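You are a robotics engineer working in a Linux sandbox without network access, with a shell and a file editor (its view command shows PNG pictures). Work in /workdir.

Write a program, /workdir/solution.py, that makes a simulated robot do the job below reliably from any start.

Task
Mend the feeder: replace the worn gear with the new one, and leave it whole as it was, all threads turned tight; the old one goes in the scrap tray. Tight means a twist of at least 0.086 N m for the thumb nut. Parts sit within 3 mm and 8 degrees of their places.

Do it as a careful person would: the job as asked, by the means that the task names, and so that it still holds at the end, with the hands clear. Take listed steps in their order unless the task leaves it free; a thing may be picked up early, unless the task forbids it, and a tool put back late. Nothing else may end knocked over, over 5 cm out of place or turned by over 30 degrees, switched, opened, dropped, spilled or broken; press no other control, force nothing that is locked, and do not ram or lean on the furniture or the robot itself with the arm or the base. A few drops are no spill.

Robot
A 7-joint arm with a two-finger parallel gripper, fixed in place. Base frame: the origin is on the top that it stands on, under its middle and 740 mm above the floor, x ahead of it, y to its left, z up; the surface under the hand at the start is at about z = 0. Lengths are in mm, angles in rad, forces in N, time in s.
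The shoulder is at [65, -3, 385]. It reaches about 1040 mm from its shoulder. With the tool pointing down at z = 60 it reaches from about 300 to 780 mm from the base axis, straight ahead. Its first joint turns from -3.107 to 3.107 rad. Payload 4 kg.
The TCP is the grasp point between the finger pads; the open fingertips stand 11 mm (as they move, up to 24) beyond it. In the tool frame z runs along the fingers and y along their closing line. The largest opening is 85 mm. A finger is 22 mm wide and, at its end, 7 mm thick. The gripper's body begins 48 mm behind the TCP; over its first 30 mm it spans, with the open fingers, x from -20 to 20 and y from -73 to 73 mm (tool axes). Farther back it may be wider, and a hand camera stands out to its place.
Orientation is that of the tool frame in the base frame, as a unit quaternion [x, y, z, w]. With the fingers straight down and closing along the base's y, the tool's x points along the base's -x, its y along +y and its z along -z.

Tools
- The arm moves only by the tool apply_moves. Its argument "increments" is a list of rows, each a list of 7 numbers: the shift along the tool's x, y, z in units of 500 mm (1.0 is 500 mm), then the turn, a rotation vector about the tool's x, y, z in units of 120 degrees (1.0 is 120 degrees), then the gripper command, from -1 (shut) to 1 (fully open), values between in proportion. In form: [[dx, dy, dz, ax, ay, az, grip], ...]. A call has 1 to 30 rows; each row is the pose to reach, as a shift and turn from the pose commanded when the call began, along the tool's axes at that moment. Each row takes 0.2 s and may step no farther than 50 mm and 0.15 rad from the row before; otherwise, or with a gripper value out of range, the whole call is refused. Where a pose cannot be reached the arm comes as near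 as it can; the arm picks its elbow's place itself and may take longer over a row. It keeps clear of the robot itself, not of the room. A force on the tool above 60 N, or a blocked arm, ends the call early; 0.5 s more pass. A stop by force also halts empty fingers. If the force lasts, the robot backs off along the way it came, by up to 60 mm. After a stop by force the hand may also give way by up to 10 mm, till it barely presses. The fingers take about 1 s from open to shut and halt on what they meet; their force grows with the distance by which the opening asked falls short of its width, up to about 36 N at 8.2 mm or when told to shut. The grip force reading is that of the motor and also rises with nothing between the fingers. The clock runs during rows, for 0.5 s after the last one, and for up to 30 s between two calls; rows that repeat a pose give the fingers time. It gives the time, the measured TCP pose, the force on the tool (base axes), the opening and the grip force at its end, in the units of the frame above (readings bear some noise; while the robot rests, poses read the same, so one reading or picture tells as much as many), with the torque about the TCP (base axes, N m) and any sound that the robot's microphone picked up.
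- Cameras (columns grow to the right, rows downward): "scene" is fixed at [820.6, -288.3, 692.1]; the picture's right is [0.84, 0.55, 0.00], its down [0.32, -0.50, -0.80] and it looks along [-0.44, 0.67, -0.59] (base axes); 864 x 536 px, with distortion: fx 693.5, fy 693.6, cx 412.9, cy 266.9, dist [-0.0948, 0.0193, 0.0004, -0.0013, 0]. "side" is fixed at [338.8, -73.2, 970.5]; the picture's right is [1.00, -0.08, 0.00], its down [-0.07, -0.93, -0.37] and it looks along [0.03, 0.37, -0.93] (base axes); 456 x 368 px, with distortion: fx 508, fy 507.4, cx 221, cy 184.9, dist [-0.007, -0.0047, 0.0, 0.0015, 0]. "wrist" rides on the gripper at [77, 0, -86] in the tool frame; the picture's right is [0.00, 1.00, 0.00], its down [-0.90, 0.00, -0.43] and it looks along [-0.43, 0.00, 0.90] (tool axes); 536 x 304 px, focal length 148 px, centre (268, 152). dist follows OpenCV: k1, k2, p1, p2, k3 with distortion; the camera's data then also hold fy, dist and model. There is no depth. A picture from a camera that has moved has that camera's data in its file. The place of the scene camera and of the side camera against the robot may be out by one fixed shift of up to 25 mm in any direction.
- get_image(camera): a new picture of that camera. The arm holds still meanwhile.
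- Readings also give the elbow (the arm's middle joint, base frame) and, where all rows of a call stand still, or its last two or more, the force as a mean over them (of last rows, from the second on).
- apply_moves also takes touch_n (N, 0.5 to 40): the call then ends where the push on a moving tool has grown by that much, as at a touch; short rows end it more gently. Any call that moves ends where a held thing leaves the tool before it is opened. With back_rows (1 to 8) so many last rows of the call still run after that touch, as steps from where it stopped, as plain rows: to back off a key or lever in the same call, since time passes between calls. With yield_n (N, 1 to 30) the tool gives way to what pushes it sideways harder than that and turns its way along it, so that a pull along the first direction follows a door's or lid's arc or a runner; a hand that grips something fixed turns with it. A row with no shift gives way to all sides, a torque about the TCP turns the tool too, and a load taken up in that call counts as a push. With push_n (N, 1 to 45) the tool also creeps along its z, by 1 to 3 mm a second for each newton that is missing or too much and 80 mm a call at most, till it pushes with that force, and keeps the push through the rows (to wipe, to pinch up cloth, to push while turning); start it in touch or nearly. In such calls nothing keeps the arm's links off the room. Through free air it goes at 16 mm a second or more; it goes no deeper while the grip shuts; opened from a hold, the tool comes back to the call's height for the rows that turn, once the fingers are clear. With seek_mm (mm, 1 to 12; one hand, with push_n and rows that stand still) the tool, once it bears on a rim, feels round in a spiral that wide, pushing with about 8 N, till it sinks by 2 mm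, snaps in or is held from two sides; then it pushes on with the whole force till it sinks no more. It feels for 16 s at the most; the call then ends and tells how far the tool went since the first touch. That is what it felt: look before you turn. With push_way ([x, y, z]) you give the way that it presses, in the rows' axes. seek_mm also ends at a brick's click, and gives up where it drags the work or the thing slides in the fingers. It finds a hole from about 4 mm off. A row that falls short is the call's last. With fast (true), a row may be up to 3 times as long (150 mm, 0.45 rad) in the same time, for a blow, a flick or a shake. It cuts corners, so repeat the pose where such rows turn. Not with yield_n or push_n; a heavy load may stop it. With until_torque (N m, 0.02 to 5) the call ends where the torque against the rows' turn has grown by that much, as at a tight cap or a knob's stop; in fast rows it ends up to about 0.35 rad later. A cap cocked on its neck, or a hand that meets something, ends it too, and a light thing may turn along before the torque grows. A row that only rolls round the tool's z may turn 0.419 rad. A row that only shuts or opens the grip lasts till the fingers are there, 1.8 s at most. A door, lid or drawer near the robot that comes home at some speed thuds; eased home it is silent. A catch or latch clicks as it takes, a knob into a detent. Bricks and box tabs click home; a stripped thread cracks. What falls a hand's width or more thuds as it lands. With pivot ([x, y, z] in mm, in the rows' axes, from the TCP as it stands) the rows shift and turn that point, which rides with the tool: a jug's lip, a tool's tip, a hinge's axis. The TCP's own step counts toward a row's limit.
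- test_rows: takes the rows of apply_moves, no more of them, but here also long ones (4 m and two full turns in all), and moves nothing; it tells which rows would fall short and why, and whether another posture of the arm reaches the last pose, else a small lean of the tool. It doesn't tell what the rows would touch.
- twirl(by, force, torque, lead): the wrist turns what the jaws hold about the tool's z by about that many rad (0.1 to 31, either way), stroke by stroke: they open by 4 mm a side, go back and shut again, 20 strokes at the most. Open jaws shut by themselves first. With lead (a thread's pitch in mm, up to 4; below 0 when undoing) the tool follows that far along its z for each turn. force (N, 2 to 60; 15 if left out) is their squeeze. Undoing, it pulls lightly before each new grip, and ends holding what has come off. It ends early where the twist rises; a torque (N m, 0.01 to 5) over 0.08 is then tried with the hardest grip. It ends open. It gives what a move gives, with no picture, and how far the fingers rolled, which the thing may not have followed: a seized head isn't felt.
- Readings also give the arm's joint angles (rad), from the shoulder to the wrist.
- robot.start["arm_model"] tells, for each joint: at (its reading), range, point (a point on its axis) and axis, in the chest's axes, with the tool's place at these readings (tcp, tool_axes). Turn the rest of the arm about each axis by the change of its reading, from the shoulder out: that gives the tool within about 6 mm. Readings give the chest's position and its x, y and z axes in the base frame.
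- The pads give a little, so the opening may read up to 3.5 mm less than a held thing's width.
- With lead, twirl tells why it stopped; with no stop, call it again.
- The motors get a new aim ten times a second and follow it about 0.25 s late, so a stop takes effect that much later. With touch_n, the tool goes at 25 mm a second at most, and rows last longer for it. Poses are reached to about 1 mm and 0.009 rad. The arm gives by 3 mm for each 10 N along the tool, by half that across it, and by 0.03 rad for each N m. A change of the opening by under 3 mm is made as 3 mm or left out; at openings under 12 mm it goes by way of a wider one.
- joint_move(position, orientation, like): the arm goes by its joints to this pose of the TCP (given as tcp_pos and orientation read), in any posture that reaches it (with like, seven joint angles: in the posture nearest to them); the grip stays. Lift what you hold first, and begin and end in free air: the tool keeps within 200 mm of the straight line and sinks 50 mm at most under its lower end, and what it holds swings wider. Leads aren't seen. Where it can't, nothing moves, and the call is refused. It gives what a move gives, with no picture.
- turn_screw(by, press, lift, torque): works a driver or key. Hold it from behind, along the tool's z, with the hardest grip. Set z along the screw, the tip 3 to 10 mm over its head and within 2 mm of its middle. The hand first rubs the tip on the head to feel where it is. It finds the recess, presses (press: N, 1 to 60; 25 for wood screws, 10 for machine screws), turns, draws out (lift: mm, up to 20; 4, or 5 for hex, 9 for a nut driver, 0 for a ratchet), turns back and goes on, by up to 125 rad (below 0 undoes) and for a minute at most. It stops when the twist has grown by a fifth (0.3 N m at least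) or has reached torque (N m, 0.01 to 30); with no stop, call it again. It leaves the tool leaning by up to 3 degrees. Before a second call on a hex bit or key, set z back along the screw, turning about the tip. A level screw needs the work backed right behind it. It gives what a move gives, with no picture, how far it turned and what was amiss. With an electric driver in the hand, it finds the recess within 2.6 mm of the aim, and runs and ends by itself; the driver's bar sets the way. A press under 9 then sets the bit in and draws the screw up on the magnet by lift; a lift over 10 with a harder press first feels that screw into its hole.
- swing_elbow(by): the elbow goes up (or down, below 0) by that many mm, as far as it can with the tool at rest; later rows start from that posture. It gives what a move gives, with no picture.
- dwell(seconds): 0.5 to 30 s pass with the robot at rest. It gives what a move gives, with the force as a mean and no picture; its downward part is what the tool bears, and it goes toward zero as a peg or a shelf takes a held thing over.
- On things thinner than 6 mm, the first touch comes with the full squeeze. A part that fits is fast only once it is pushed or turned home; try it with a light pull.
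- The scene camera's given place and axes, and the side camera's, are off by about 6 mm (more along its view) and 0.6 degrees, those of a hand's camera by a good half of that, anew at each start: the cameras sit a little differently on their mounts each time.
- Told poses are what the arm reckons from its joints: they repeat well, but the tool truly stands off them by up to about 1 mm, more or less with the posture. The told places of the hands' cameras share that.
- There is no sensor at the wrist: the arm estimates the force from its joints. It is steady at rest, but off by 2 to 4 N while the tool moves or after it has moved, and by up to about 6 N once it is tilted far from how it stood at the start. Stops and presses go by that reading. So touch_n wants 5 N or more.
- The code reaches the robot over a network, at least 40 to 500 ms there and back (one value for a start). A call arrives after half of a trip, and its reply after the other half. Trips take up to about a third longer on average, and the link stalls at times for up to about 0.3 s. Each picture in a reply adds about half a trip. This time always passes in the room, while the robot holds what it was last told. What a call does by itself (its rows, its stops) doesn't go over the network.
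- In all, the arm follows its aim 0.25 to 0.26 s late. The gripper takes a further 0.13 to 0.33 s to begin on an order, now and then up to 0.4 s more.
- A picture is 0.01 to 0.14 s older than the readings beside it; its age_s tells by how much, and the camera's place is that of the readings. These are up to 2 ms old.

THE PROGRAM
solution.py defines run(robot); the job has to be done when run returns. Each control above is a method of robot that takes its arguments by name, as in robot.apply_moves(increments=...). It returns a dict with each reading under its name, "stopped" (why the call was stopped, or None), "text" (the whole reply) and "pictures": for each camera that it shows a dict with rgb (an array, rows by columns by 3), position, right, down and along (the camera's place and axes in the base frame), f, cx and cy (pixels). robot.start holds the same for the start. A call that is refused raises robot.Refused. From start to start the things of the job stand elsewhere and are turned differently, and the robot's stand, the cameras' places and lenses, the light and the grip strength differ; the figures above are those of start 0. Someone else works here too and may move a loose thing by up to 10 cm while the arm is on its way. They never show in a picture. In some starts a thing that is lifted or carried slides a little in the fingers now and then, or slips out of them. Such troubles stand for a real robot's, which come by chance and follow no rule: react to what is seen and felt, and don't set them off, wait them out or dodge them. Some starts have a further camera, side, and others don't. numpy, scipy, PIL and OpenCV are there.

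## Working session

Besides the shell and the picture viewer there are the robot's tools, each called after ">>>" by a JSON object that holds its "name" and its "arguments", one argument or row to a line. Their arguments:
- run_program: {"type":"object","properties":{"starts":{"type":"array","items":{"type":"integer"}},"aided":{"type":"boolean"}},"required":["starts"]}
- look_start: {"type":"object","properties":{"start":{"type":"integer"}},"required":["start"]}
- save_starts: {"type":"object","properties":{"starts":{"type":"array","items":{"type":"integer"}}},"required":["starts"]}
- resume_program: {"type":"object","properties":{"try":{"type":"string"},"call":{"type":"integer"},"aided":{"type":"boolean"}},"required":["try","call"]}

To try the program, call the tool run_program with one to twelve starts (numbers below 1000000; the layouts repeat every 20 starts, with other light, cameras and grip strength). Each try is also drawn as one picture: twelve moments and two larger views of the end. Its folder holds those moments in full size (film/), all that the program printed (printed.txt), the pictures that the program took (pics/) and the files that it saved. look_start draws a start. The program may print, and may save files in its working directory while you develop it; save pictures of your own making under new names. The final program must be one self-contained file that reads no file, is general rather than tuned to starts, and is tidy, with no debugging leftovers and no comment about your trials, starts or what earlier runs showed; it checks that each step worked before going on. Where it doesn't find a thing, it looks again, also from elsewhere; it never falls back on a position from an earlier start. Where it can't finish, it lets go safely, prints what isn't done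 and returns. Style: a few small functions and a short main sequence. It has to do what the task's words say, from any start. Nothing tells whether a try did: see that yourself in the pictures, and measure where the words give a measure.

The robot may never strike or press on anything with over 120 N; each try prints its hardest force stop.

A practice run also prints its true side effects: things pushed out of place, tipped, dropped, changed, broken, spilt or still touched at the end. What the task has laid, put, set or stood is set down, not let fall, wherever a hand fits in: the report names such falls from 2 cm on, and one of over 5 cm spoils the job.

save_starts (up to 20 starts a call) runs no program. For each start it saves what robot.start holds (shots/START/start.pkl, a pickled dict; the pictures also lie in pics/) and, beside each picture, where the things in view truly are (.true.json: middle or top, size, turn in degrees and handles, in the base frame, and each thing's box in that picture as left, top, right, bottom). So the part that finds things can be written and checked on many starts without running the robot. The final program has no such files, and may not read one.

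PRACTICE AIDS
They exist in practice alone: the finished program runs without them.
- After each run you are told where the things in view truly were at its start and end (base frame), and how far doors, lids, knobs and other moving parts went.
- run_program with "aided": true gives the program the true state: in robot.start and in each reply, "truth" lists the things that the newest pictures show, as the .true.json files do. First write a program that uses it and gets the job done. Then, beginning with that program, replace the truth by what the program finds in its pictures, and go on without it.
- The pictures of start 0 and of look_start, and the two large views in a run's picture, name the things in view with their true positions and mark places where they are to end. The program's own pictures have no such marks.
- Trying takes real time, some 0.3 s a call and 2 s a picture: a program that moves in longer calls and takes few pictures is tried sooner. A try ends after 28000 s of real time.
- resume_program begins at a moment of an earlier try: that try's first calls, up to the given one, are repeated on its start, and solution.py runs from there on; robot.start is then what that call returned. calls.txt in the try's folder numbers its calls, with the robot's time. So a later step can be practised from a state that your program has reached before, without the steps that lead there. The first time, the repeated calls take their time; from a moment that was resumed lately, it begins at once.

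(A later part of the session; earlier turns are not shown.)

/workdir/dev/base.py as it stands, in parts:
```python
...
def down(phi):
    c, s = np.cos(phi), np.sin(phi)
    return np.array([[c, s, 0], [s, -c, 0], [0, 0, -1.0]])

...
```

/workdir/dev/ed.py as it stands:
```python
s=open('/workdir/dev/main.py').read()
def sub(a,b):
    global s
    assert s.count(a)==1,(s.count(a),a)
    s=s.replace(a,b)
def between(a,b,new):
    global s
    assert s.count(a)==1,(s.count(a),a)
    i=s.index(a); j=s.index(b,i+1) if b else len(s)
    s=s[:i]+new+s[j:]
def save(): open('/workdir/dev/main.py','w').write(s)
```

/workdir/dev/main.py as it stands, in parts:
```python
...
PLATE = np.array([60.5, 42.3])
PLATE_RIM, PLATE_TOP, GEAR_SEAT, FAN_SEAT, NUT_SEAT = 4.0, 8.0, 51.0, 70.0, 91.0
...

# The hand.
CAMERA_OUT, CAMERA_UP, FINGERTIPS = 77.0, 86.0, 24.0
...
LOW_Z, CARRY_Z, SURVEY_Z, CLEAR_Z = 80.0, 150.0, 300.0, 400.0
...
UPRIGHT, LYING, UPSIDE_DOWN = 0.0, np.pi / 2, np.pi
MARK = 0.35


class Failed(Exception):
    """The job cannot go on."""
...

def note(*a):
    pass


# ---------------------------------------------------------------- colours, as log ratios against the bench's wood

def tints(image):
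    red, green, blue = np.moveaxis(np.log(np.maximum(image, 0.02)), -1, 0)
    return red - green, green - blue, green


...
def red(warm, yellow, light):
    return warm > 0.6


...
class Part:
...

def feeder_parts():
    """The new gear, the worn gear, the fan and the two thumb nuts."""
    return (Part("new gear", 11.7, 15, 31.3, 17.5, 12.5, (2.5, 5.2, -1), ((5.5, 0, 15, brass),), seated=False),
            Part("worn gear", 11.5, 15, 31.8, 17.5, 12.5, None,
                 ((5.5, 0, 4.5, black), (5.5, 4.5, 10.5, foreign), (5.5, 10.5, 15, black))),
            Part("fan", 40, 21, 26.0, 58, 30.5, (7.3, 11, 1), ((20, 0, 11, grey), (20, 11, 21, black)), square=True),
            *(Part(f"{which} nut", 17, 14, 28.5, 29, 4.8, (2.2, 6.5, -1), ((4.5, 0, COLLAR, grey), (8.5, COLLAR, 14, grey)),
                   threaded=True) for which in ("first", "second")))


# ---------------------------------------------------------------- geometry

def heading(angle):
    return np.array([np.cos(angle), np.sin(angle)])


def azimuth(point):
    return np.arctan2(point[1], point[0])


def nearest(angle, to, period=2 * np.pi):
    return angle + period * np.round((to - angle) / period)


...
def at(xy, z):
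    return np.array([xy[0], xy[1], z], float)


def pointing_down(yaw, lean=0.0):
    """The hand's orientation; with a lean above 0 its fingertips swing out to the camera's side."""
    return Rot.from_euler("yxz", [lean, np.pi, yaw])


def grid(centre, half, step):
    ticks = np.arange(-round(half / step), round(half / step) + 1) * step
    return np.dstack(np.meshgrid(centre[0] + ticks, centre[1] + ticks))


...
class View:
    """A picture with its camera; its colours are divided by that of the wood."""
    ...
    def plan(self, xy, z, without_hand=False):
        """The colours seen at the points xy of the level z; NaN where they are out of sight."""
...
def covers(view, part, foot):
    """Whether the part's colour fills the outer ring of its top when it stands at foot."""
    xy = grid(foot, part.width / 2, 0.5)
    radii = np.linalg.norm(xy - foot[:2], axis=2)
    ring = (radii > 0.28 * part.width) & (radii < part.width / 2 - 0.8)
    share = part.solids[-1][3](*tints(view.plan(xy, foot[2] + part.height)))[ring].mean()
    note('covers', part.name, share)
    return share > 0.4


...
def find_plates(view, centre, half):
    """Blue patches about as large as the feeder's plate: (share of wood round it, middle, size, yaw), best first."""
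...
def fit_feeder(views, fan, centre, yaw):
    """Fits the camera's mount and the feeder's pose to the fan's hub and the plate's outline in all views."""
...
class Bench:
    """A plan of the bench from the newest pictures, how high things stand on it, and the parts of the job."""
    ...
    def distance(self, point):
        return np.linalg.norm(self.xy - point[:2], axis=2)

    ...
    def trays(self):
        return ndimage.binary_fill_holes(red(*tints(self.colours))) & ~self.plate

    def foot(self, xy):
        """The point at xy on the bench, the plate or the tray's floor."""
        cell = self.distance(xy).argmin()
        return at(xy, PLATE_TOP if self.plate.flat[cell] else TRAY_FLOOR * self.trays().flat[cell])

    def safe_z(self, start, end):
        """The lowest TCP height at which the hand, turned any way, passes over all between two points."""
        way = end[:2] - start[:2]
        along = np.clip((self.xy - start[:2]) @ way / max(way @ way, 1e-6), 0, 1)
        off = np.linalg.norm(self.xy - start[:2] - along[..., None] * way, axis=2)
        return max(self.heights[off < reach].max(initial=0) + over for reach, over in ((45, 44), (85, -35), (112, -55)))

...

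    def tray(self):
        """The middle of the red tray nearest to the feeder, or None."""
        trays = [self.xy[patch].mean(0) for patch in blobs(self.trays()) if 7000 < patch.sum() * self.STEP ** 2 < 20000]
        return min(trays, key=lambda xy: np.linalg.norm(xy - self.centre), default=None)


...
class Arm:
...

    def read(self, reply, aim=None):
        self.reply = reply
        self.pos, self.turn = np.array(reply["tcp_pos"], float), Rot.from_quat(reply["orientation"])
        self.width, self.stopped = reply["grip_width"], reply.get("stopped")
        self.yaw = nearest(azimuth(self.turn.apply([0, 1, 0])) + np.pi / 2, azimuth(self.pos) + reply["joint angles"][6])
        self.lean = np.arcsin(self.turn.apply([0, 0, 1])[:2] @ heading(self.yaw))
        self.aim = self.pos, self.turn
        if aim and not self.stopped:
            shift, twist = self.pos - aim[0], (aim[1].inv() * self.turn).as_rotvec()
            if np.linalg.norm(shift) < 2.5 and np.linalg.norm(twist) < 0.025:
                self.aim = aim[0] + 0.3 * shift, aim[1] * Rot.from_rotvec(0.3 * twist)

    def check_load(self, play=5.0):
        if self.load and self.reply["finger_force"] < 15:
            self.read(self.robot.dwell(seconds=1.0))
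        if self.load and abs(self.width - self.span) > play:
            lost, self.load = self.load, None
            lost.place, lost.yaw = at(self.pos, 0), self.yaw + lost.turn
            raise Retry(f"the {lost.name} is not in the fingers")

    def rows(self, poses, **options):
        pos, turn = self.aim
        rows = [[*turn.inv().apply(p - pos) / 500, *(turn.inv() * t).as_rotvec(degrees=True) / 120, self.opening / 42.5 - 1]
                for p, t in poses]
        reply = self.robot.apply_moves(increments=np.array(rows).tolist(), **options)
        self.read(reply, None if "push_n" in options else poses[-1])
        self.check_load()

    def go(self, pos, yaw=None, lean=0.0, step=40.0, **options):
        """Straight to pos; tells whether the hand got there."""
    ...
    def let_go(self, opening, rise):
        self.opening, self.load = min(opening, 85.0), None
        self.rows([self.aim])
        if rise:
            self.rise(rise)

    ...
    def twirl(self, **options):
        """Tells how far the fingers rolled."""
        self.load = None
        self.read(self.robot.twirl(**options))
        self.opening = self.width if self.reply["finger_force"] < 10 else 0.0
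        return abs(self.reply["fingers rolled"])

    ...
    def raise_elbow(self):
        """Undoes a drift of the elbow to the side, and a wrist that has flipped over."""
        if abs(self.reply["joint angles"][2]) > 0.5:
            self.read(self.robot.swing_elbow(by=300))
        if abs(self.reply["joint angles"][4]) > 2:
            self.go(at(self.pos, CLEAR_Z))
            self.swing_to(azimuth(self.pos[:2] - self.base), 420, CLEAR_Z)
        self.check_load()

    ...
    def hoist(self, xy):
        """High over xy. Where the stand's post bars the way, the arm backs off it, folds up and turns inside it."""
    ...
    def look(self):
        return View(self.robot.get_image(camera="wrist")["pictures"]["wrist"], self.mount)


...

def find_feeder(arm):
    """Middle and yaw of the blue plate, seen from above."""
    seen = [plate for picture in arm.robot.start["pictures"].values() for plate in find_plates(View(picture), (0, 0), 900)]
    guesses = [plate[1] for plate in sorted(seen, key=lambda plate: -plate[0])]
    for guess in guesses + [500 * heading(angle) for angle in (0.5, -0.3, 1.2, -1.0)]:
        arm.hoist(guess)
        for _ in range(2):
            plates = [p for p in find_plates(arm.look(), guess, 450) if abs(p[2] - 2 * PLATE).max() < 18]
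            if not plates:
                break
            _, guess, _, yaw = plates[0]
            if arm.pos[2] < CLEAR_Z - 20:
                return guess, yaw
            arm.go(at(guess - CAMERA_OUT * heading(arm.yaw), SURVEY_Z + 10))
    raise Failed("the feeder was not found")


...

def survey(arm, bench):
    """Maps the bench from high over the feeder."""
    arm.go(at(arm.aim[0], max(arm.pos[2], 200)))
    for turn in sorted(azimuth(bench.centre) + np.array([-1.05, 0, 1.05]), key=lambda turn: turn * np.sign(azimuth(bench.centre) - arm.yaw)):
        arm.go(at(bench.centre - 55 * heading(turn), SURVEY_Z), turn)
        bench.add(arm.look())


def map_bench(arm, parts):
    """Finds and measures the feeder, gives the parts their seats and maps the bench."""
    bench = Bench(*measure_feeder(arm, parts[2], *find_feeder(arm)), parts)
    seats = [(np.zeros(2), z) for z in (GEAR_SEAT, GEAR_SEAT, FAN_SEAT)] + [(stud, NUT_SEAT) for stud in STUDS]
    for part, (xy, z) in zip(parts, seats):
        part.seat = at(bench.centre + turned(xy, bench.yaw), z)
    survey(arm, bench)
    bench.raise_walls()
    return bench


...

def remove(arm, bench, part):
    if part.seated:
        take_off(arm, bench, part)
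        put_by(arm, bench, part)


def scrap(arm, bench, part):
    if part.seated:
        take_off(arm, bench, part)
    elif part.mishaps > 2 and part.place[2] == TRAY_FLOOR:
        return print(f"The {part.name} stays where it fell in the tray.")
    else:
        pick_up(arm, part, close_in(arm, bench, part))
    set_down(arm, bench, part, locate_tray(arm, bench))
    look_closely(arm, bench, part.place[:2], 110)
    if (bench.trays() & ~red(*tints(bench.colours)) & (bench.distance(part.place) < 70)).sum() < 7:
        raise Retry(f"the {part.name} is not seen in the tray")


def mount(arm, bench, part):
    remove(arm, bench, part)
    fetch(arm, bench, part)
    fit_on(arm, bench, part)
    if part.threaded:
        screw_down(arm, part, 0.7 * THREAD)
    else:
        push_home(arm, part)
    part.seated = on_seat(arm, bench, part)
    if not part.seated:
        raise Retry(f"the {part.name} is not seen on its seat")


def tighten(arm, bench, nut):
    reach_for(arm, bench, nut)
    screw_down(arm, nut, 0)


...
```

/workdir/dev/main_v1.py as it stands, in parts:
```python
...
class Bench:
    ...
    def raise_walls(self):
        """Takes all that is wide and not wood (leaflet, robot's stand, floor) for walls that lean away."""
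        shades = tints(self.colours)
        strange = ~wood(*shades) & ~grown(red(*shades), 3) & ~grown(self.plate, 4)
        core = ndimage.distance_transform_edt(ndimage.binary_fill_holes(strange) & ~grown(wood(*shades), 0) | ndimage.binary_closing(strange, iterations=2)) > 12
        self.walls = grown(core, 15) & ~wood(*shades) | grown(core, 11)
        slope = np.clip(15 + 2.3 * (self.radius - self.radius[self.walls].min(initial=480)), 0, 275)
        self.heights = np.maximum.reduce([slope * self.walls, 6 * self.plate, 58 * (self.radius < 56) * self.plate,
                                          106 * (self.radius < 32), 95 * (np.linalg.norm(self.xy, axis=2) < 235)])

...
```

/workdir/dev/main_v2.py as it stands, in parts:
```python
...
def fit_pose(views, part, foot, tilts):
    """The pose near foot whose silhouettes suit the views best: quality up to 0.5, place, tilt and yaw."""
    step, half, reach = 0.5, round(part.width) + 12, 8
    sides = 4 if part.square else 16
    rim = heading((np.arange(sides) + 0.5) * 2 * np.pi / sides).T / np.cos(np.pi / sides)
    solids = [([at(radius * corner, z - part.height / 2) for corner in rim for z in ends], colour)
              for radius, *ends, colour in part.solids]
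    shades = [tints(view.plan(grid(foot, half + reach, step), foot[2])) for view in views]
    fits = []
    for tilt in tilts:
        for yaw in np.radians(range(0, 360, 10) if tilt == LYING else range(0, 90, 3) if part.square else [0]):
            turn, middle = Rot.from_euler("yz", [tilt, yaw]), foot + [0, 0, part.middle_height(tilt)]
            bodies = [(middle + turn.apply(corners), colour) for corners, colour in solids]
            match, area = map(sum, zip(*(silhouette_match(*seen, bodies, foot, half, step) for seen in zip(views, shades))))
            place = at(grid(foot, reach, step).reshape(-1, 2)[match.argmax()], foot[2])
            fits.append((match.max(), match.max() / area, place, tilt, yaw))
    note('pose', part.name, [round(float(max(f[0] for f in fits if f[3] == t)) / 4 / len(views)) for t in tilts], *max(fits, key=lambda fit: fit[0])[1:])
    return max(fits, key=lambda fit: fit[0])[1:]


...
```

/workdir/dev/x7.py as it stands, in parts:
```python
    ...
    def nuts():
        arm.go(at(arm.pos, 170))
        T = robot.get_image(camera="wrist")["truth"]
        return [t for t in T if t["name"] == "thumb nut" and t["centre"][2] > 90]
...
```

```bash
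cd /workdir/dev && cp main.py main_v6.py && cat > /tmp/e.py <<'EOF'
from ed import *
import ed, re
sub('''def note(*a):
    pass


''','')
ed.s = ''.join(l for l in ed.s.splitlines(True) if not re.match(r'\s*note\(', l))
sub('''    share = part.solids[-1][3](*tints(view.plan(xy, foot[2] + part.height)))[ring].mean()
    return share > 0.4
''','''    return part.solids[-1][3](*tints(view.plan(xy, foot[2] + part.height)))[ring].mean() > 0.4
''')
sub('''        return abs(self.reply["fingers rolled"])''','''        return abs(self.reply.get("fingers rolled", 0))''')
between('def find_feeder(arm):','def survey(','''def feeder_sightings(arm):
    """Yields the middle and yaw of each blue plate of the right size, seen from one high post after another."""
    pictures = arm.robot.start["pictures"].values()
    seen = [plate for picture in pictures for plate in find_plates(View(picture), (0, 0), 900)]
    guesses = [plate[1] for plate in sorted(seen, key=lambda plate: -plate[0])]
    for guess in guesses + [500 * heading(angle) for angle in (0.5, -0.3, 1.2, -1.0)]:
        arm.hoist(guess)
        for close in (False, True):
            plates = [p for p in find_plates(arm.look(), guess, 450) if abs(p[2] - 2 * PLATE).max() < 18]
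            if not plates:
                break
            _, guess, _, yaw = plates[0]
            if close:
                yield guess, yaw
            else:
                arm.go(at(guess - CAMERA_OUT * heading(arm.yaw), SURVEY_Z + 10))


def measure_feeder(arm, fan):
    """Looks at the feeder from all round: this gives its exact pose and the hand camera's true mount."""
    for centre, yaw in feeder_sightings(arm):
        turns, views = azimuth(centre) + np.array([-2.1, 0, 2.1]), []
        arm.go(at(centre, 220), turns[0])
        for turn in turns:
            for back in (0, 65):
                arm.go(at(centre - back * heading(turn), 140), turn)
                views.append(arm.look())
        mount, centre, yaw, scatter = fit_feeder(views, fan, centre, yaw)
        if scatter < 2:
            arm.mount = mount
            return centre, nearest(yaw, azimuth(centre), np.pi)
    raise Failed("the feeder was not found")


''')
sub('''    bench = Bench(*measure_feeder(arm, parts[2], *find_feeder(arm)), parts)''','''    bench = Bench(*measure_feeder(arm, fan=parts[2]), parts)''')
save()
EOF
PYTHONPATH=. python3 /tmp/e.py && awk 'length>120{print NR": "$0}' main.py
```

```text
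115:             *(Part(f"{which} nut", 17, 14, 28.5, 29, 4.8, (2.2, 6.5, -1), ((4.5, 0, COLLAR, grey), (8.5, COLLAR, 14, grey)),
241:     """The best fit near foot of the part's silhouette at this tilt: match, match per area (up to 0.5), place and yaw."""
252:         fits.append((match.max(), match.max() / area, at(grid(foot, reach, step).reshape(-1, 2)[match.argmax()], foot[2]), yaw))
260:     scores = {tilt: fit[0] / part.width ** 2 + 0.4 * (contrast - MARK) * (tilt == UPRIGHT) for tilt, fit in fits.items()}
349:         """Takes all that is wide and not wood (leaflet, robot's stand, floor) for walls that lean away from a straight foot."""
362:         self.heights = np.maximum.reduce([slope * self.walls, PLATE_TOP * self.plate, 58 * (self.radius < 56) * self.plate,
394:                 cost += 15 * np.maximum(wide - ndimage.map_coordinates(room, [cells[..., 1], cells[..., 0]], order=1), 0)
410:             gaps = [np.max([abs(x - middle) - long, abs(y) - wide, low - tops], axis=0) for middle, long, wide, low in boxes]
449:         self.yaw = nearest(azimuth(self.turn.apply([0, 1, 0])) + np.pi / 2, azimuth(self.pos) + reply["joint angles"][6])
467:         rows = [[*turn.inv().apply(p - pos) / 500, *(turn.inv() * t).as_rotvec(degrees=True) / 120, self.opening / 42.5 - 1]
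477:         count = int(max(np.linalg.norm(way[:3]) / (min(step, 25) if self.load else step), np.linalg.norm(way[3:]) / 0.12)) + 1
478:         poses = [(pose[:3], pointing_down(*pose[3:])) for pose in start + np.outer(np.arange(1, count + 1) / count, way)]
563:     z = max(bench.safe_z(arm.pos, pos), LOW_Z if np.linalg.norm(pos[:2] - arm.pos[:2]) > 30 else 0, min(pos[2], CARRY_Z))
627:     for turn in sorted(azimuth(bench.centre) + np.array([-1.05, 0, 1.05]), key=lambda turn: turn * np.sign(azimuth(bench.centre) - arm.yaw)):
647:         return max(bench.safe_z(tcp, tcp), z) / 40 + max(abs(np.linalg.norm(tcp - arm.base) - 515) - 165, 0) / 10 + abs(yaw - arm.yaw)
829:         arm.let_go(max(arm.width + 6, arm.opening) if arm.width > 3 else 20, max(5, bench.safe_z(arm.pos, arm.pos) - arm.pos[2]))
```

```bash
cd /workdir/dev && python3 --version && cat > /tmp/e.py <<'EOF'
from ed import *
import ed, re
between('def feeder_parts():','# ---------------------------------------------------------------- geometry','''def feeder_parts():
    """The new gear, the worn gear, the fan and the two thumb nuts."""
    new_gear = ((5.5, 0, 15, brass),)
    worn_gear = ((5.5, 0, 4.5, black), (5.5, 4.5, 10.5, foreign), (5.5, 10.5, 15, black))
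    fan = ((20, 0, 11, grey), (20, 11, 21, black))
    nut = ((4.5, 0, COLLAR, grey), (8.5, COLLAR, 14, grey))
    return (Part("new gear", 11.7, 15, 31.3, 17.5, 12.5, (2.5, 5.2, -1), new_gear, seated=False),
            Part("worn gear", 11.5, 15, 31.8, 17.5, 12.5, None, worn_gear),
            Part("fan", 40, 21, 26.0, 58, 30.5, (7.3, 11, 1), fan, square=True),
            Part("first nut", 17, 14, 28.5, 29, 4.8, (2.2, 6.5, -1), nut, threaded=True),
            Part("second nut", 17, 14, 28.5, 29, 4.8, (2.2, 6.5, -1), nut, threaded=True))


''')
sub('''    """The best fit near foot of the part's silhouette at this tilt: match, match per area (up to 0.5), place and yaw."""''',
    '''    """The best fit near foot of the part's silhouette at this tilt: match, match per area, place and yaw."""''')
sub('''        fits.append((match.max(), match.max() / area, at(grid(foot, reach, step).reshape(-1, 2)[match.argmax()], foot[2]), yaw))
''','''        place = at(grid(foot, reach, step).reshape(-1, 2)[match.argmax()], foot[2])
        fits.append((match.max(), match.max() / area, place, yaw))
''')
sub('''    scores = {tilt: fit[0] / part.width ** 2 + 0.4 * (contrast - MARK) * (tilt == UPRIGHT) for tilt, fit in fits.items()}
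    tilt = max(scores, key=scores.get)
''','''    tilt = max(fits, key=lambda tilt: fits[tilt][0] / part.width ** 2 + 0.4 * (contrast - MARK) * (tilt == UPRIGHT))
''')
sub('''        """Takes all that is wide and not wood (leaflet, robot's stand, floor) for walls that lean away from a straight foot."""''',
    '''        """Takes all that is wide and not wood (leaflet, robot's stand, floor) for walls that lean away."""''')
sub('''        self.heights = np.maximum.reduce([slope * self.walls, PLATE_TOP * self.plate, 58 * (self.radius < 56) * self.plate,
                                          106 * (self.radius < 32), 95 * (self.reach < 235)])
''','''        motor, tower, stand = self.plate & (self.radius < 56), self.radius < 32, self.reach < 235
        self.heights = np.max([slope * self.walls, PLATE_TOP * self.plate, 58 * motor, 106 * tower, 95 * stand], axis=0)
''')
sub('''                cost += 15 * np.maximum(wide - ndimage.map_coordinates(room, [cells[..., 1], cells[..., 0]], order=1), 0)
''','''                room_behind = ndimage.map_coordinates(room, [cells[..., 1], cells[..., 0]], order=1)
                cost += 15 * np.maximum(wide - room_behind, 0)
''')
sub('''            gaps = [np.max([abs(x - middle) - long, abs(y) - wide, low - tops], axis=0) for middle, long, wide, low in boxes]
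''','''            gaps = [np.max([abs(x - middle) - long, abs(y) - wide, low - tops], axis=0)
                    for middle, long, wide, low in boxes]
''')
sub('''        self.yaw = nearest(azimuth(self.turn.apply([0, 1, 0])) + np.pi / 2, azimuth(self.pos) + reply["joint angles"][6])
''','''        self.joints = reply["joint angles"]
        self.yaw = nearest(azimuth(self.turn.apply([0, 1, 0])) + np.pi / 2, azimuth(self.pos) + self.joints[6])
''')
sub('''abs(self.reply["joint angles"][2])''','''abs(self.joints[2])''')
sub('''abs(self.reply["joint angles"][4])''','''abs(self.joints[4])''')
sub('''        pos, turn = self.aim
        rows = [[*turn.inv().apply(p - pos) / 500, *(turn.inv() * t).as_rotvec(degrees=True) / 120, self.opening / 42.5 - 1]
                for p, t in poses]
''','''        start, to_tool, grip = self.aim[0], self.aim[1].inv(), self.opening / 42.5 - 1
        rows = [[*to_tool.apply(pos - start) / 500, *(to_tool * turn).as_rotvec(degrees=True) / 120, grip]
                for pos, turn in poses]
''')
sub('''        count = int(max(np.linalg.norm(way[:3]) / (min(step, 25) if self.load else step), np.linalg.norm(way[3:]) / 0.12)) + 1
        poses = [(pose[:3], pointing_down(*pose[3:])) for pose in start + np.outer(np.arange(1, count + 1) / count, way)]
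''','''        step = min(step, 25) if self.load else step
        count = int(max(np.linalg.norm(way[:3]) / step, np.linalg.norm(way[3:]) / 0.12)) + 1
        poses = [(pose[:3], pointing_down(*pose[3:])) for pose in np.linspace(start, start + way, count + 1)[1:]]
''')
sub('''    z = max(bench.safe_z(arm.pos, pos), LOW_Z if np.linalg.norm(pos[:2] - arm.pos[:2]) > 30 else 0, min(pos[2], CARRY_Z))
''','''    far = np.linalg.norm(pos[:2] - arm.pos[:2]) > 30
    z = max(bench.safe_z(arm.pos, pos), LOW_Z * far, min(pos[2], CARRY_Z))
''')
sub('''    for turn in sorted(azimuth(bench.centre) + np.array([-1.05, 0, 1.05]), key=lambda turn: turn * np.sign(azimuth(bench.centre) - arm.yaw)):
''','''    outward = azimuth(bench.centre)
    for turn in outward + np.copysign(1.05, arm.yaw - outward) * np.array([1, 0, -1]):
''')
sub('''        return max(bench.safe_z(tcp, tcp), z) / 40 + max(abs(np.linalg.norm(tcp - arm.base) - 515) - 165, 0) / 10 + abs(yaw - arm.yaw)
''','''        strain = max(abs(np.linalg.norm(tcp - arm.base) - 515) - 165, 0)
        return max(bench.safe_z(tcp, tcp), z) / 40 + strain / 10 + abs(yaw - arm.yaw)
''')
sub('''        arm.let_go(max(arm.width + 6, arm.opening) if arm.width > 3 else 20, max(5, bench.safe_z(arm.pos, arm.pos) - arm.pos[2]))
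''','''        opening = max(arm.width + 6, arm.opening) if arm.width > 3 else 20
        arm.let_go(opening, max(5, bench.safe_z(arm.pos, arm.pos) - arm.pos[2]))
''')
between('def feeder_sightings(arm):','def measure_feeder(','''def plate_below(arm, xy):
    """Middle and yaw of a blue plate of the feeder's size that the hand's camera sees round xy, or None."""
    plates = find_plates(arm.look(), xy, 450)
    return next(((middle, yaw) for _, middle, size, yaw in plates if abs(size - 2 * PLATE).max() < 18), None)


def feeder_sightings(arm):
    """Yields the plates seen from above: first where the start's pictures show one, then all round the robot."""
    pictures = arm.robot.start["pictures"].values()
    seen = [plate for picture in pictures for plate in find_plates(View(picture), (0, 0), 900)]
    guesses = [plate[1] for plate in sorted(seen, key=lambda plate: -plate[0])]
    for guess in guesses + [500 * heading(angle) for angle in (0.5, -0.3, 1.2, -1.0)]:
        arm.hoist(guess)
        if plate := plate_below(arm, guess):
            arm.go(at(plate[0] - CAMERA_OUT * heading(arm.yaw), SURVEY_Z + 10))
            if plate := plate_below(arm, plate[0]):
                yield plate


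''')
sub('''MARK = 0.35
''','''
# The least contrast of the round mark on an upright part.
MARK = 0.35
''')
between('# The hand.','\n# The least contrast','''# The thumb nuts: the twist to reach (N m), their thread's pitch and length, the height of their collar.
TWIST, PITCH, THREAD, COLLAR = 0.18, 0.7, 4.7, 4.5

# The hand, the heights at which it travels and the force of a touch (N).
CAMERA_OUT, FINGERTIPS, WRIST_RANGE = 77.0, 24.0, 2.4
LOW_Z, CARRY_Z, SURVEY_Z, CLEAR_Z = 80.0, 150.0, 300.0, 400.0
TOUCH = 6.0

# How a part may rest; to turn it over, the fingers pinch it at this point of the tool and go between these leans.
UPRIGHT, LYING, UPSIDE_DOWN = 0.0, np.pi / 2, np.pi
PINCH, LEANS = (-4.0, 0.0, 21.5), np.radians([-12, 58])
''')
# docstrings for the steps
sub('''def remove(arm, bench, part):
''','''def remove(arm, bench, part):
    """From its seat to a clear spot on the bench."""
''')
sub('''def scrap(arm, bench, part):
''','''def scrap(arm, bench, part):
    """From its seat, or from where it has fallen, to the scrap tray."""
''')
sub('''    if (bench.trays() & ~red(*tints(bench.colours)) & (bench.distance(part.place) < 70)).sum() < 7:
''','''    if bench.area_in_tray(part.place) < 60:
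''')
sub('''    def tray(self):
''','''    def area_in_tray(self, xy):
        """How much of the tray round xy is hidden by things in it."""
        return (self.trays() & ~red(*tints(self.colours)) & (self.distance(xy) < 70)).sum() * self.STEP ** 2

    def tray(self):
''')
sub('''def mount(arm, bench, part):
''','''def mount(arm, bench, part):
    """From the bench to its seat. A part that sits there badly is taken off first."""
''')
sub('''def tighten(arm, bench, nut):
''','''def tighten(arm, bench, nut):
    """Takes up the slack that the other nut has made by drawing the fan down."""
''')
sub('''    def check_load(self, play=5.0):
''','''    def check_load(self, play=5.0):
        """Notices when the held part has left the fingers."""
''')
sub('''    def rows(self, poses, **options):
''','''    def rows(self, poses, **options):
        """One call of apply_moves through these poses of the TCP."""
''')
sub('''    def read(self, reply, aim=None):
''','''    def read(self, reply, aim=None):
        """Notes the readings, and reckons from them and the last aim which pose is commanded now."""
''')
save()
EOF
PYTHONPATH=. python3 /tmp/e.py && awk 'length>120{print NR": "$0}' main.py; python3 -m pyflakes main.py; grep -n "CAMERA_UP\|note" main.py; wc -l main.py; sed -n 1,45p main.py; grep -n "def hoist" -A22 main.py
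```

```text
Python 3.13.15
676:    """Looks closely at guess; True if the part is there, and then its pose is noted."""
1012 main.py
"""Mend the filament feeder: nuts and fan off, worn gear to the scrap tray, new gear on, fan and nuts back.

Lengths are in mm and angles in rad, in the base frame. The hand's yaw is the way from the TCP to its camera.
"""
from dataclasses import dataclass

import cv2
import numpy as np
from scipy import ndimage
from scipy.optimize import least_squares
from scipy.spatial.transform import Rotation as Rot

# The feeder, about its motor shaft.
PLATE = np.array([60.5, 42.3])
PLATE_RIM, PLATE_TOP, GEAR_SEAT, FAN_SEAT, NUT_SEAT = 4.0, 8.0, 51.0, 70.0, 91.0
STUDS = (np.array([15.5, 15.5]), np.array([-15.5, -15.5]))
TRAY_FLOOR = 4.0

# The thumb nuts: the twist to reach (N m), their thread's pitch and length, the height of their collar.
TWIST, PITCH, THREAD, COLLAR = 0.18, 0.7, 4.7, 4.5

# The hand, the heights at which it travels and the force of a touch (N).
CAMERA_OUT, FINGERTIPS, WRIST_RANGE = 77.0, 24.0, 2.4
LOW_Z, CARRY_Z, SURVEY_Z, CLEAR_Z = 80.0, 150.0, 300.0, 400.0
TOUCH = 6.0

# How a part may rest; to turn it over, the fingers pinch it at this point of the tool and go between these leans.
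UPRIGHT, LYING, UPSIDE_DOWN = 0.0, np.pi / 2, np.pi
PINCH, LEANS = (-4.0, 0.0, 21.5), np.radians([-12, 58])

# The least contrast of the round mark on an upright part.
MARK = 0.35


class Failed(Exception):
    """The job cannot go on."""


class Retry(Exception):
    """A step has to begin again."""


# ---------------------------------------------------------------- colours, as log ratios against the bench's wood

def tints(image):
554:    def hoist(self, xy):
555-        """High over xy. Where the stand's post bars the way, the arm backs off it, folds up and turns inside it."""
556-        goal, reach = azimuth(xy - self.base), np.linalg.norm(xy - self.base)
557-        self.go(at(self.pos, CLEAR_Z))
558-        if self.swing_to(goal, reach, CLEAR_Z):
559-            return
560-        here = azimuth(self.pos[:2] - self.base)
561-        side = np.sign(here - goal)
562-        back, past = np.clip(here + 0.6 * side, -2.9, 2.9), goal - 0.6 * side
563-        self.go(at(self.base + 420 * heading(back), CLEAR_Z + 50), self.yaw + back - here)
564-        for pose in ((back, 400, 480), (back, 100, 560), (past, 100, 560), (past, 400, 480), (goal, reach, CLEAR_Z)):
565-            arrived = self.swing_to(*pose)
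566-        if not arrived:
567-            self.go(at(xy, CLEAR_Z), goal)
568-            self.raise_elbow()
569-
570-    def look(self):
571-        return View(self.robot.get_image(camera="wrist")["pictures"]["wrist"], self.mount)
572-
573-
574-def in_range(yaws, xy):
575-    """Those of the yaws that the wrist can take over xy."""
576-    yaws = nearest(np.asarray(yaws, float), azimuth(xy))
python3.13: No module named pyflakes
```

```bash
cd /workdir && cat > /tmp/chk.py <<'EOF'
import symtable,builtins,re,ast
src=open('/workdir/dev/main.py').read()
top=symtable.symtable(src,'m','exec'); G={s.get_name() for s in top.get_symbols() if s.is_assigned() or s.is_imported() or s.is_namespace()}
def walk(t):
    for s in t.get_symbols():
        if s.is_global() and s.is_referenced() and s.get_name() not in G and not hasattr(builtins,s.get_name()): print('undefined',t.get_name(),s.get_name())
    for c in t.get_children(): walk(c)
walk(top)
for n in G|{n.name for n in ast.walk(ast.parse(src)) if isinstance(n,ast.FunctionDef)}:
    if len(re.findall(r'\b'+n+r'\b',src))<2: print('unused',n)
EOF
python3 /tmp/chk.py; cp dev/main.py solution.py; grep -nE "open\(|pickle|truth|note\(|start [0-9]" solution.py; python3 -c "
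import runpy; runpy.run_path('solution.py'); print('ok')"
```

```text
unused run
ok
```

>>> {"name": "run_program", "arguments": {
  "starts": [160,261,362,463,564,665,766,867,968,1069]
}}

```text
start 160: the program ran to its end; ended at 1111 s after 211 calls; force stops 0; side effects: none; picture: runs/034_start160/film.png
truly, at the start (base frame, mm): new gear middle [573.0, 242.0, 8.0], turned 66.0 degrees; cooling fan middle [460.0, 300.0, 81.0], turned 0.0 degrees; thumb nut middle [476.0, 315.0, 98.0], turned 0.0 degrees; thumb nut middle [444.0, 284.0, 98.0], turned 0.0 degrees; scrap tray top [625.0, 380.0, 4.0], turned 165.0 degrees
truly, at the end (base frame, mm): new gear middle [460.0, 300.0, 59.0], turned 0.0 degrees; cooling fan middle [461.0, 301.0, 80.0], turned 0.0 degrees; thumb nut middle [475.0, 315.0, 98.0], turned -158.0 degrees; thumb nut middle [444.0, 284.0, 98.0], turned 166.0 degrees; worn gear middle [625.0, 379.0, 12.0], turned 75.0 degrees; scrap tray top [625.0, 380.0, 4.0], turned 165.0 degrees; scrap tray middle [625.0, 380.0, 13.0], turned 165.0 degrees; leaflet middle [252.0, 514.0, 133.0], turned -6.0 degrees
Again: the fan has moved.
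The feeder is mended.

start 261: the program ran to its end; ended at 1098 s after 220 calls; force stops 0; side effects: none; picture: runs/034_start261/film.png
truly, at the start (base frame, mm): new gear middle [428.0, 386.0, 8.0], turned 64.0 degrees; cooling fan middle [410.0, 300.0, 81.0], turned 0.0 degrees; thumb nut middle [426.0, 315.0, 98.0], turned 0.0 degrees; thumb nut middle [395.0, 284.0, 98.0], turned 0.0 degrees; scrap tray top [522.0, 399.0, 4.0], turned -162.0 degrees; scrap tray middle [522.0, 399.0, 13.0], turned -162.0 degrees; leaflet middle [310.0, 579.0, 133.0], turned 0.0 degrees
truly, at the end (base frame, mm): new gear middle [410.0, 300.0, 59.0], turned -1.0 degrees; cooling fan middle [411.0, 300.0, 80.0], turned 0.0 degrees; thumb nut middle [426.0, 315.0, 98.0], turned -177.0 degrees; thumb nut middle [395.0, 284.0, 98.0], turned 20.0 degrees; worn gear middle [523.0, 400.0, 12.0], turned -39.0 degrees; scrap tray top [522.0, 399.0, 4.0], turned -162.0 degrees; scrap tray middle [522.0, 399.0, 13.0], turned -162.0 degrees; leaflet middle [310.0, 579.0, 133.0], turned 0.0 degrees
Again: the worn gear is not in the fingers.
The feeder is mended.

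start 362: the program ran to its end; ended at 1118 s after 208 calls; force stops 0; side effects: none; picture: runs/034_start362/film.png
truly, at the start (base frame, mm): new gear middle [124.0, 350.0, 8.0], turned -2.0 degrees; cooling fan middle [7.0, 431.0, 81.0], turned 45.0 degrees; thumb nut middle [7.0, 453.0, 98.0], turned 45.0 degrees; thumb nut middle [7.0, 409.0, 98.0], turned 45.0 degrees; scrap tray top [67.0, 640.0, 4.0], turned 45.0 degrees; leaflet middle [-276.0, 449.0, 133.0], turned 60.0 degrees; scrap tray middle [67.0, 640.0, 13.0], turned 45.0 degrees
truly, at the end (base frame, mm): new gear middle [7.0, 431.0, 59.0], turned 44.0 degrees; cooling fan middle [7.0, 432.0, 80.0], turned 45.0 degrees; thumb nut middle [7.0, 453.0, 98.0], turned -127.0 degrees; thumb nut middle [7.0, 409.0, 98.0], turned -165.0 degrees; worn gear middle [68.0, 640.0, 12.0], turned 45.0 degrees; scrap tray top [67.0, 640.0, 4.0], turned 45.0 degrees; leaflet middle [-276.0, 449.0, 133.0], turned 60.0 degrees; scrap tray middle [67.0, 640.0, 13.0], turned 45.0 degrees
The feeder is mended.

start 463: the program ran to its end; ended at 1105 s after 200 calls; force stops 0; side effects: none; picture: runs/034_start463/film.png
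truly, at the start (base frame, mm): new gear middle [161.0, 439.0, 8.0], turned -26.0 degrees; cooling fan middle [148.0, 573.0, 81.0], turned 45.0 degrees; thumb nut middle [148.0, 595.0, 98.0], turned 45.0 degrees; thumb nut middle [148.0, 551.0, 98.0], turned 45.0 degrees; scrap tray top [319.0, 610.0, 4.0], turned -71.0 degrees; leaflet middle [-137.0, 580.0, 133.0], turned 31.0 degrees
truly, at the end (base frame, mm): new gear middle [148.0, 573.0, 59.0], turned -2.0 degrees; cooling fan middle [148.0, 574.0, 80.0], turned 45.0 degrees; thumb nut middle [148.0, 595.0, 98.0], turned -134.0 degrees; thumb nut middle [148.0, 551.0, 98.0], turned -147.0 degrees; worn gear middle [319.0, 611.0, 12.0], turned 30.0 degrees; scrap tray top [319.0, 610.0, 4.0], turned -71.0 degrees; scrap tray middle [319.0, 610.0, 13.0], turned -71.0 degrees; leaflet middle [-137.0, 580.0, 133.0], turned 31.0 degrees
The feeder is mended.

start 564: the program ran to its end; ended at 1049 s after 198 calls; force stops 0; side effects: none; picture: runs/034_start564/film.png
truly, at the start (base frame, mm): new gear middle [654.0, 258.0, 8.0], turned 81.0 degrees; cooling fan middle [510.0, 300.0, 81.0], turned 0.0 degrees; thumb nut middle [526.0, 315.0, 98.0], turned 0.0 degrees; thumb nut middle [495.0, 284.0, 98.0], turned 0.0 degrees; scrap tray top [651.0, 393.0, 4.0], turned 122.0 degrees; leaflet middle [330.0, 554.0, 133.0], turned 3.0 degrees; scrap tray middle [651.0, 393.0, 13.0], turned 122.0 degrees
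truly, at the end (base frame, mm): new gear middle [510.0, 300.0, 59.0], turned 0.0 degrees; cooling fan middle [510.0, 300.0, 80.0], turned 0.0 degrees; thumb nut middle [526.0, 315.0, 98.0], turned 174.0 degrees; thumb nut middle [495.0, 284.0, 98.0], turned 164.0 degrees; worn gear middle [643.0, 386.0, 12.0], turned 15.0 degrees; scrap tray top [651.0, 393.0, 4.0], turned 122.0 degrees; scrap tray middle [651.0, 393.0, 13.0], turned 122.0 degrees; leaflet middle [330.0, 554.0, 133.0], turned 3.0 degrees
The feeder is mended.

start 665: the program ran to its end; ended at 1091 s after 197 calls; force stops 0; side effects: none; picture: runs/034_start665/film.png
truly, at the start (base frame, mm): new gear middle [734.0, 272.0, 8.0], turned 114.0 degrees; cooling fan middle [460.0, 250.0, 81.0], turned 0.0 degrees; thumb nut middle [476.0, 265.0, 98.0], turned 0.0 degrees; thumb nut middle [445.0, 234.0, 98.0], turned 0.0 degrees; scrap tray top [523.0, 141.0, 4.0], turned 107.0 degrees; scrap tray middle [523.0, 141.0, 13.0], turned 107.0 degrees; leaflet middle [471.0, 472.0, 133.0], turned 12.0 degrees
truly, at the end (base frame, mm): new gear middle [460.0, 250.0, 59.0], turned 94.0 degrees; cooling fan middle [460.0, 250.0, 80.0], turned 0.0 degrees; thumb nut middle [476.0, 265.0, 98.0], turned -178.0 degrees; thumb nut middle [445.0, 234.0, 98.0], turned -66.0 degrees; worn gear middle [523.0, 140.0, 12.0], turned 15.0 degrees; scrap tray top [523.0, 141.0, 4.0], turned 107.0 degrees; scrap tray middle [523.0, 141.0, 13.0], turned 107.0 degrees; leaflet middle [471.0, 472.0, 133.0], turned 12.0 degrees
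The feeder is mended.

start 766: the program ran to its end; ended at 1098 s after 202 calls; force stops 0; side effects: none; picture: runs/034_start766/film.png
truly, at the start (base frame, mm): new gear middle [493.0, -180.0, 8.0], turned 10.0 degrees; cooling fan middle [537.0, -113.0, 81.0], turned -45.0 degrees; thumb nut middle [559.0, -113.0, 98.0], turned -45.0 degrees; thumb nut middle [516.0, -113.0, 98.0], turned -45.0 degrees; scrap tray top [554.0, -272.0, 4.0], turned 27.0 degrees; leaflet middle [638.0, 117.0, 133.0], turned -40.0 degrees; scrap tray middle [554.0, -272.0, 13.0], turned 27.0 degrees
truly, at the end (base frame, mm): new gear middle [537.0, -113.0, 59.0], turned 89.0 degrees; cooling fan middle [538.0, -113.0, 80.0], turned -45.0 degrees; thumb nut middle [559.0, -113.0, 98.0], turned 163.0 degrees; thumb nut middle [516.0, -113.0, 98.0], turned -130.0 degrees; worn gear middle [554.0, -272.0, 12.0], turned -60.0 degrees; scrap tray top [554.0, -272.0, 4.0], turned 27.0 degrees; scrap tray middle [554.0, -272.0, 13.0], turned 27.0 degrees; leaflet middle [638.0, 117.0, 133.0], turned -40.0 degrees
The feeder is mended.

start 867: the program ran to its end; ended at 1094 s after 220 calls; force stops 0; side effects: none; picture: runs/034_start867/film.png
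truly, at the start (base frame, mm): new gear middle [603.0, 181.0, 8.0], turned -64.0 degrees; cooling fan middle [510.0, 250.0, 81.0], turned 0.0 degrees; thumb nut middle [526.0, 265.0, 98.0], turned 0.0 degrees; thumb nut middle [495.0, 234.0, 98.0], turned 0.0 degrees; scrap tray top [662.0, 346.0, 4.0], turned 82.0 degrees
truly, at the end (base frame, mm): new gear middle [510.0, 250.0, 59.0], turned -35.0 degrees; cooling fan middle [511.0, 250.0, 80.0], turned 0.0 degrees; thumb nut middle [526.0, 265.0, 98.0], turned -178.0 degrees; thumb nut middle [495.0, 234.0, 98.0], turned 178.0 degrees; worn gear middle [662.0, 345.0, 12.0], turned 0.0 degrees; scrap tray top [662.0, 346.0, 4.0], turned 82.0 degrees; scrap tray middle [662.0, 346.0, 13.0], turned 82.0 degrees; leaflet middle [339.0, 475.0, 133.0], turned 7.0 degrees
Again: the fan is not in the fingers.
The feeder is mended.

start 968: the program ran to its end; ended at 1067 s after 214 calls; force stops 0; side effects: none; picture: runs/034_start968/film.png
truly, at the start (base frame, mm): new gear middle [639.0, -305.0, 8.0], turned 89.0 degrees; cooling fan middle [573.0, -148.0, 81.0], turned -45.0 degrees; thumb nut middle [595.0, -148.0, 98.0], turned -45.0 degrees; thumb nut middle [551.0, -148.0, 98.0], turned -45.0 degrees; scrap tray top [735.0, -190.0, 4.0], turned 123.0 degrees
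truly, at the end (base frame, mm): new gear middle [573.0, -149.0, 59.0], turned 10.0 degrees; cooling fan middle [573.0, -149.0, 80.0], turned -45.0 degrees; thumb nut middle [595.0, -148.0, 98.0], turned 129.0 degrees; thumb nut middle [551.0, -148.0, 98.0], turned -110.0 degrees; worn gear middle [726.0, -189.0, 12.0], turned 30.0 degrees; scrap tray top [735.0, -190.0, 4.0], turned 123.0 degrees; scrap tray middle [735.0, -190.0, 13.0], turned 123.0 degrees; leaflet middle [583.0, 123.0, 133.0], turned -42.0 degrees
Again: the first nut has moved.
The feeder is mended.

start 1069: the program ran to its end; ended at 1061 s after 201 calls; force stops 0; side effects: none; picture: runs/034_start1069/film.png
truly, at the start (base frame, mm): new gear middle [608.0, -213.0, 8.0], turned -75.0 degrees; cooling fan middle [537.0, -184.0, 81.0], turned -45.0 degrees; thumb nut middle [559.0, -184.0, 98.0], turned -45.0 degrees; thumb nut middle [516.0, -184.0, 98.0], turned -45.0 degrees; scrap tray top [746.0, -244.0, 4.0], turned -45.0 degrees
truly, at the end (base frame, mm): new gear middle [537.0, -184.0, 59.0], turned -90.0 degrees; cooling fan middle [538.0, -184.0, 80.0], turned -45.0 degrees; thumb nut middle [559.0, -184.0, 98.0], turned 128.0 degrees; thumb nut middle [516.0, -184.0, 98.0], turned -118.0 degrees; worn gear middle [733.0, -241.0, 12.0], turned -45.0 degrees; scrap tray top [746.0, -244.0, 4.0], turned -45.0 degrees; scrap tray middle [746.0, -244.0, 13.0], turned -45.0 degrees; leaflet middle [549.0, 116.0, 133.0], turned -36.0 degrees
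The feeder is mended.
```

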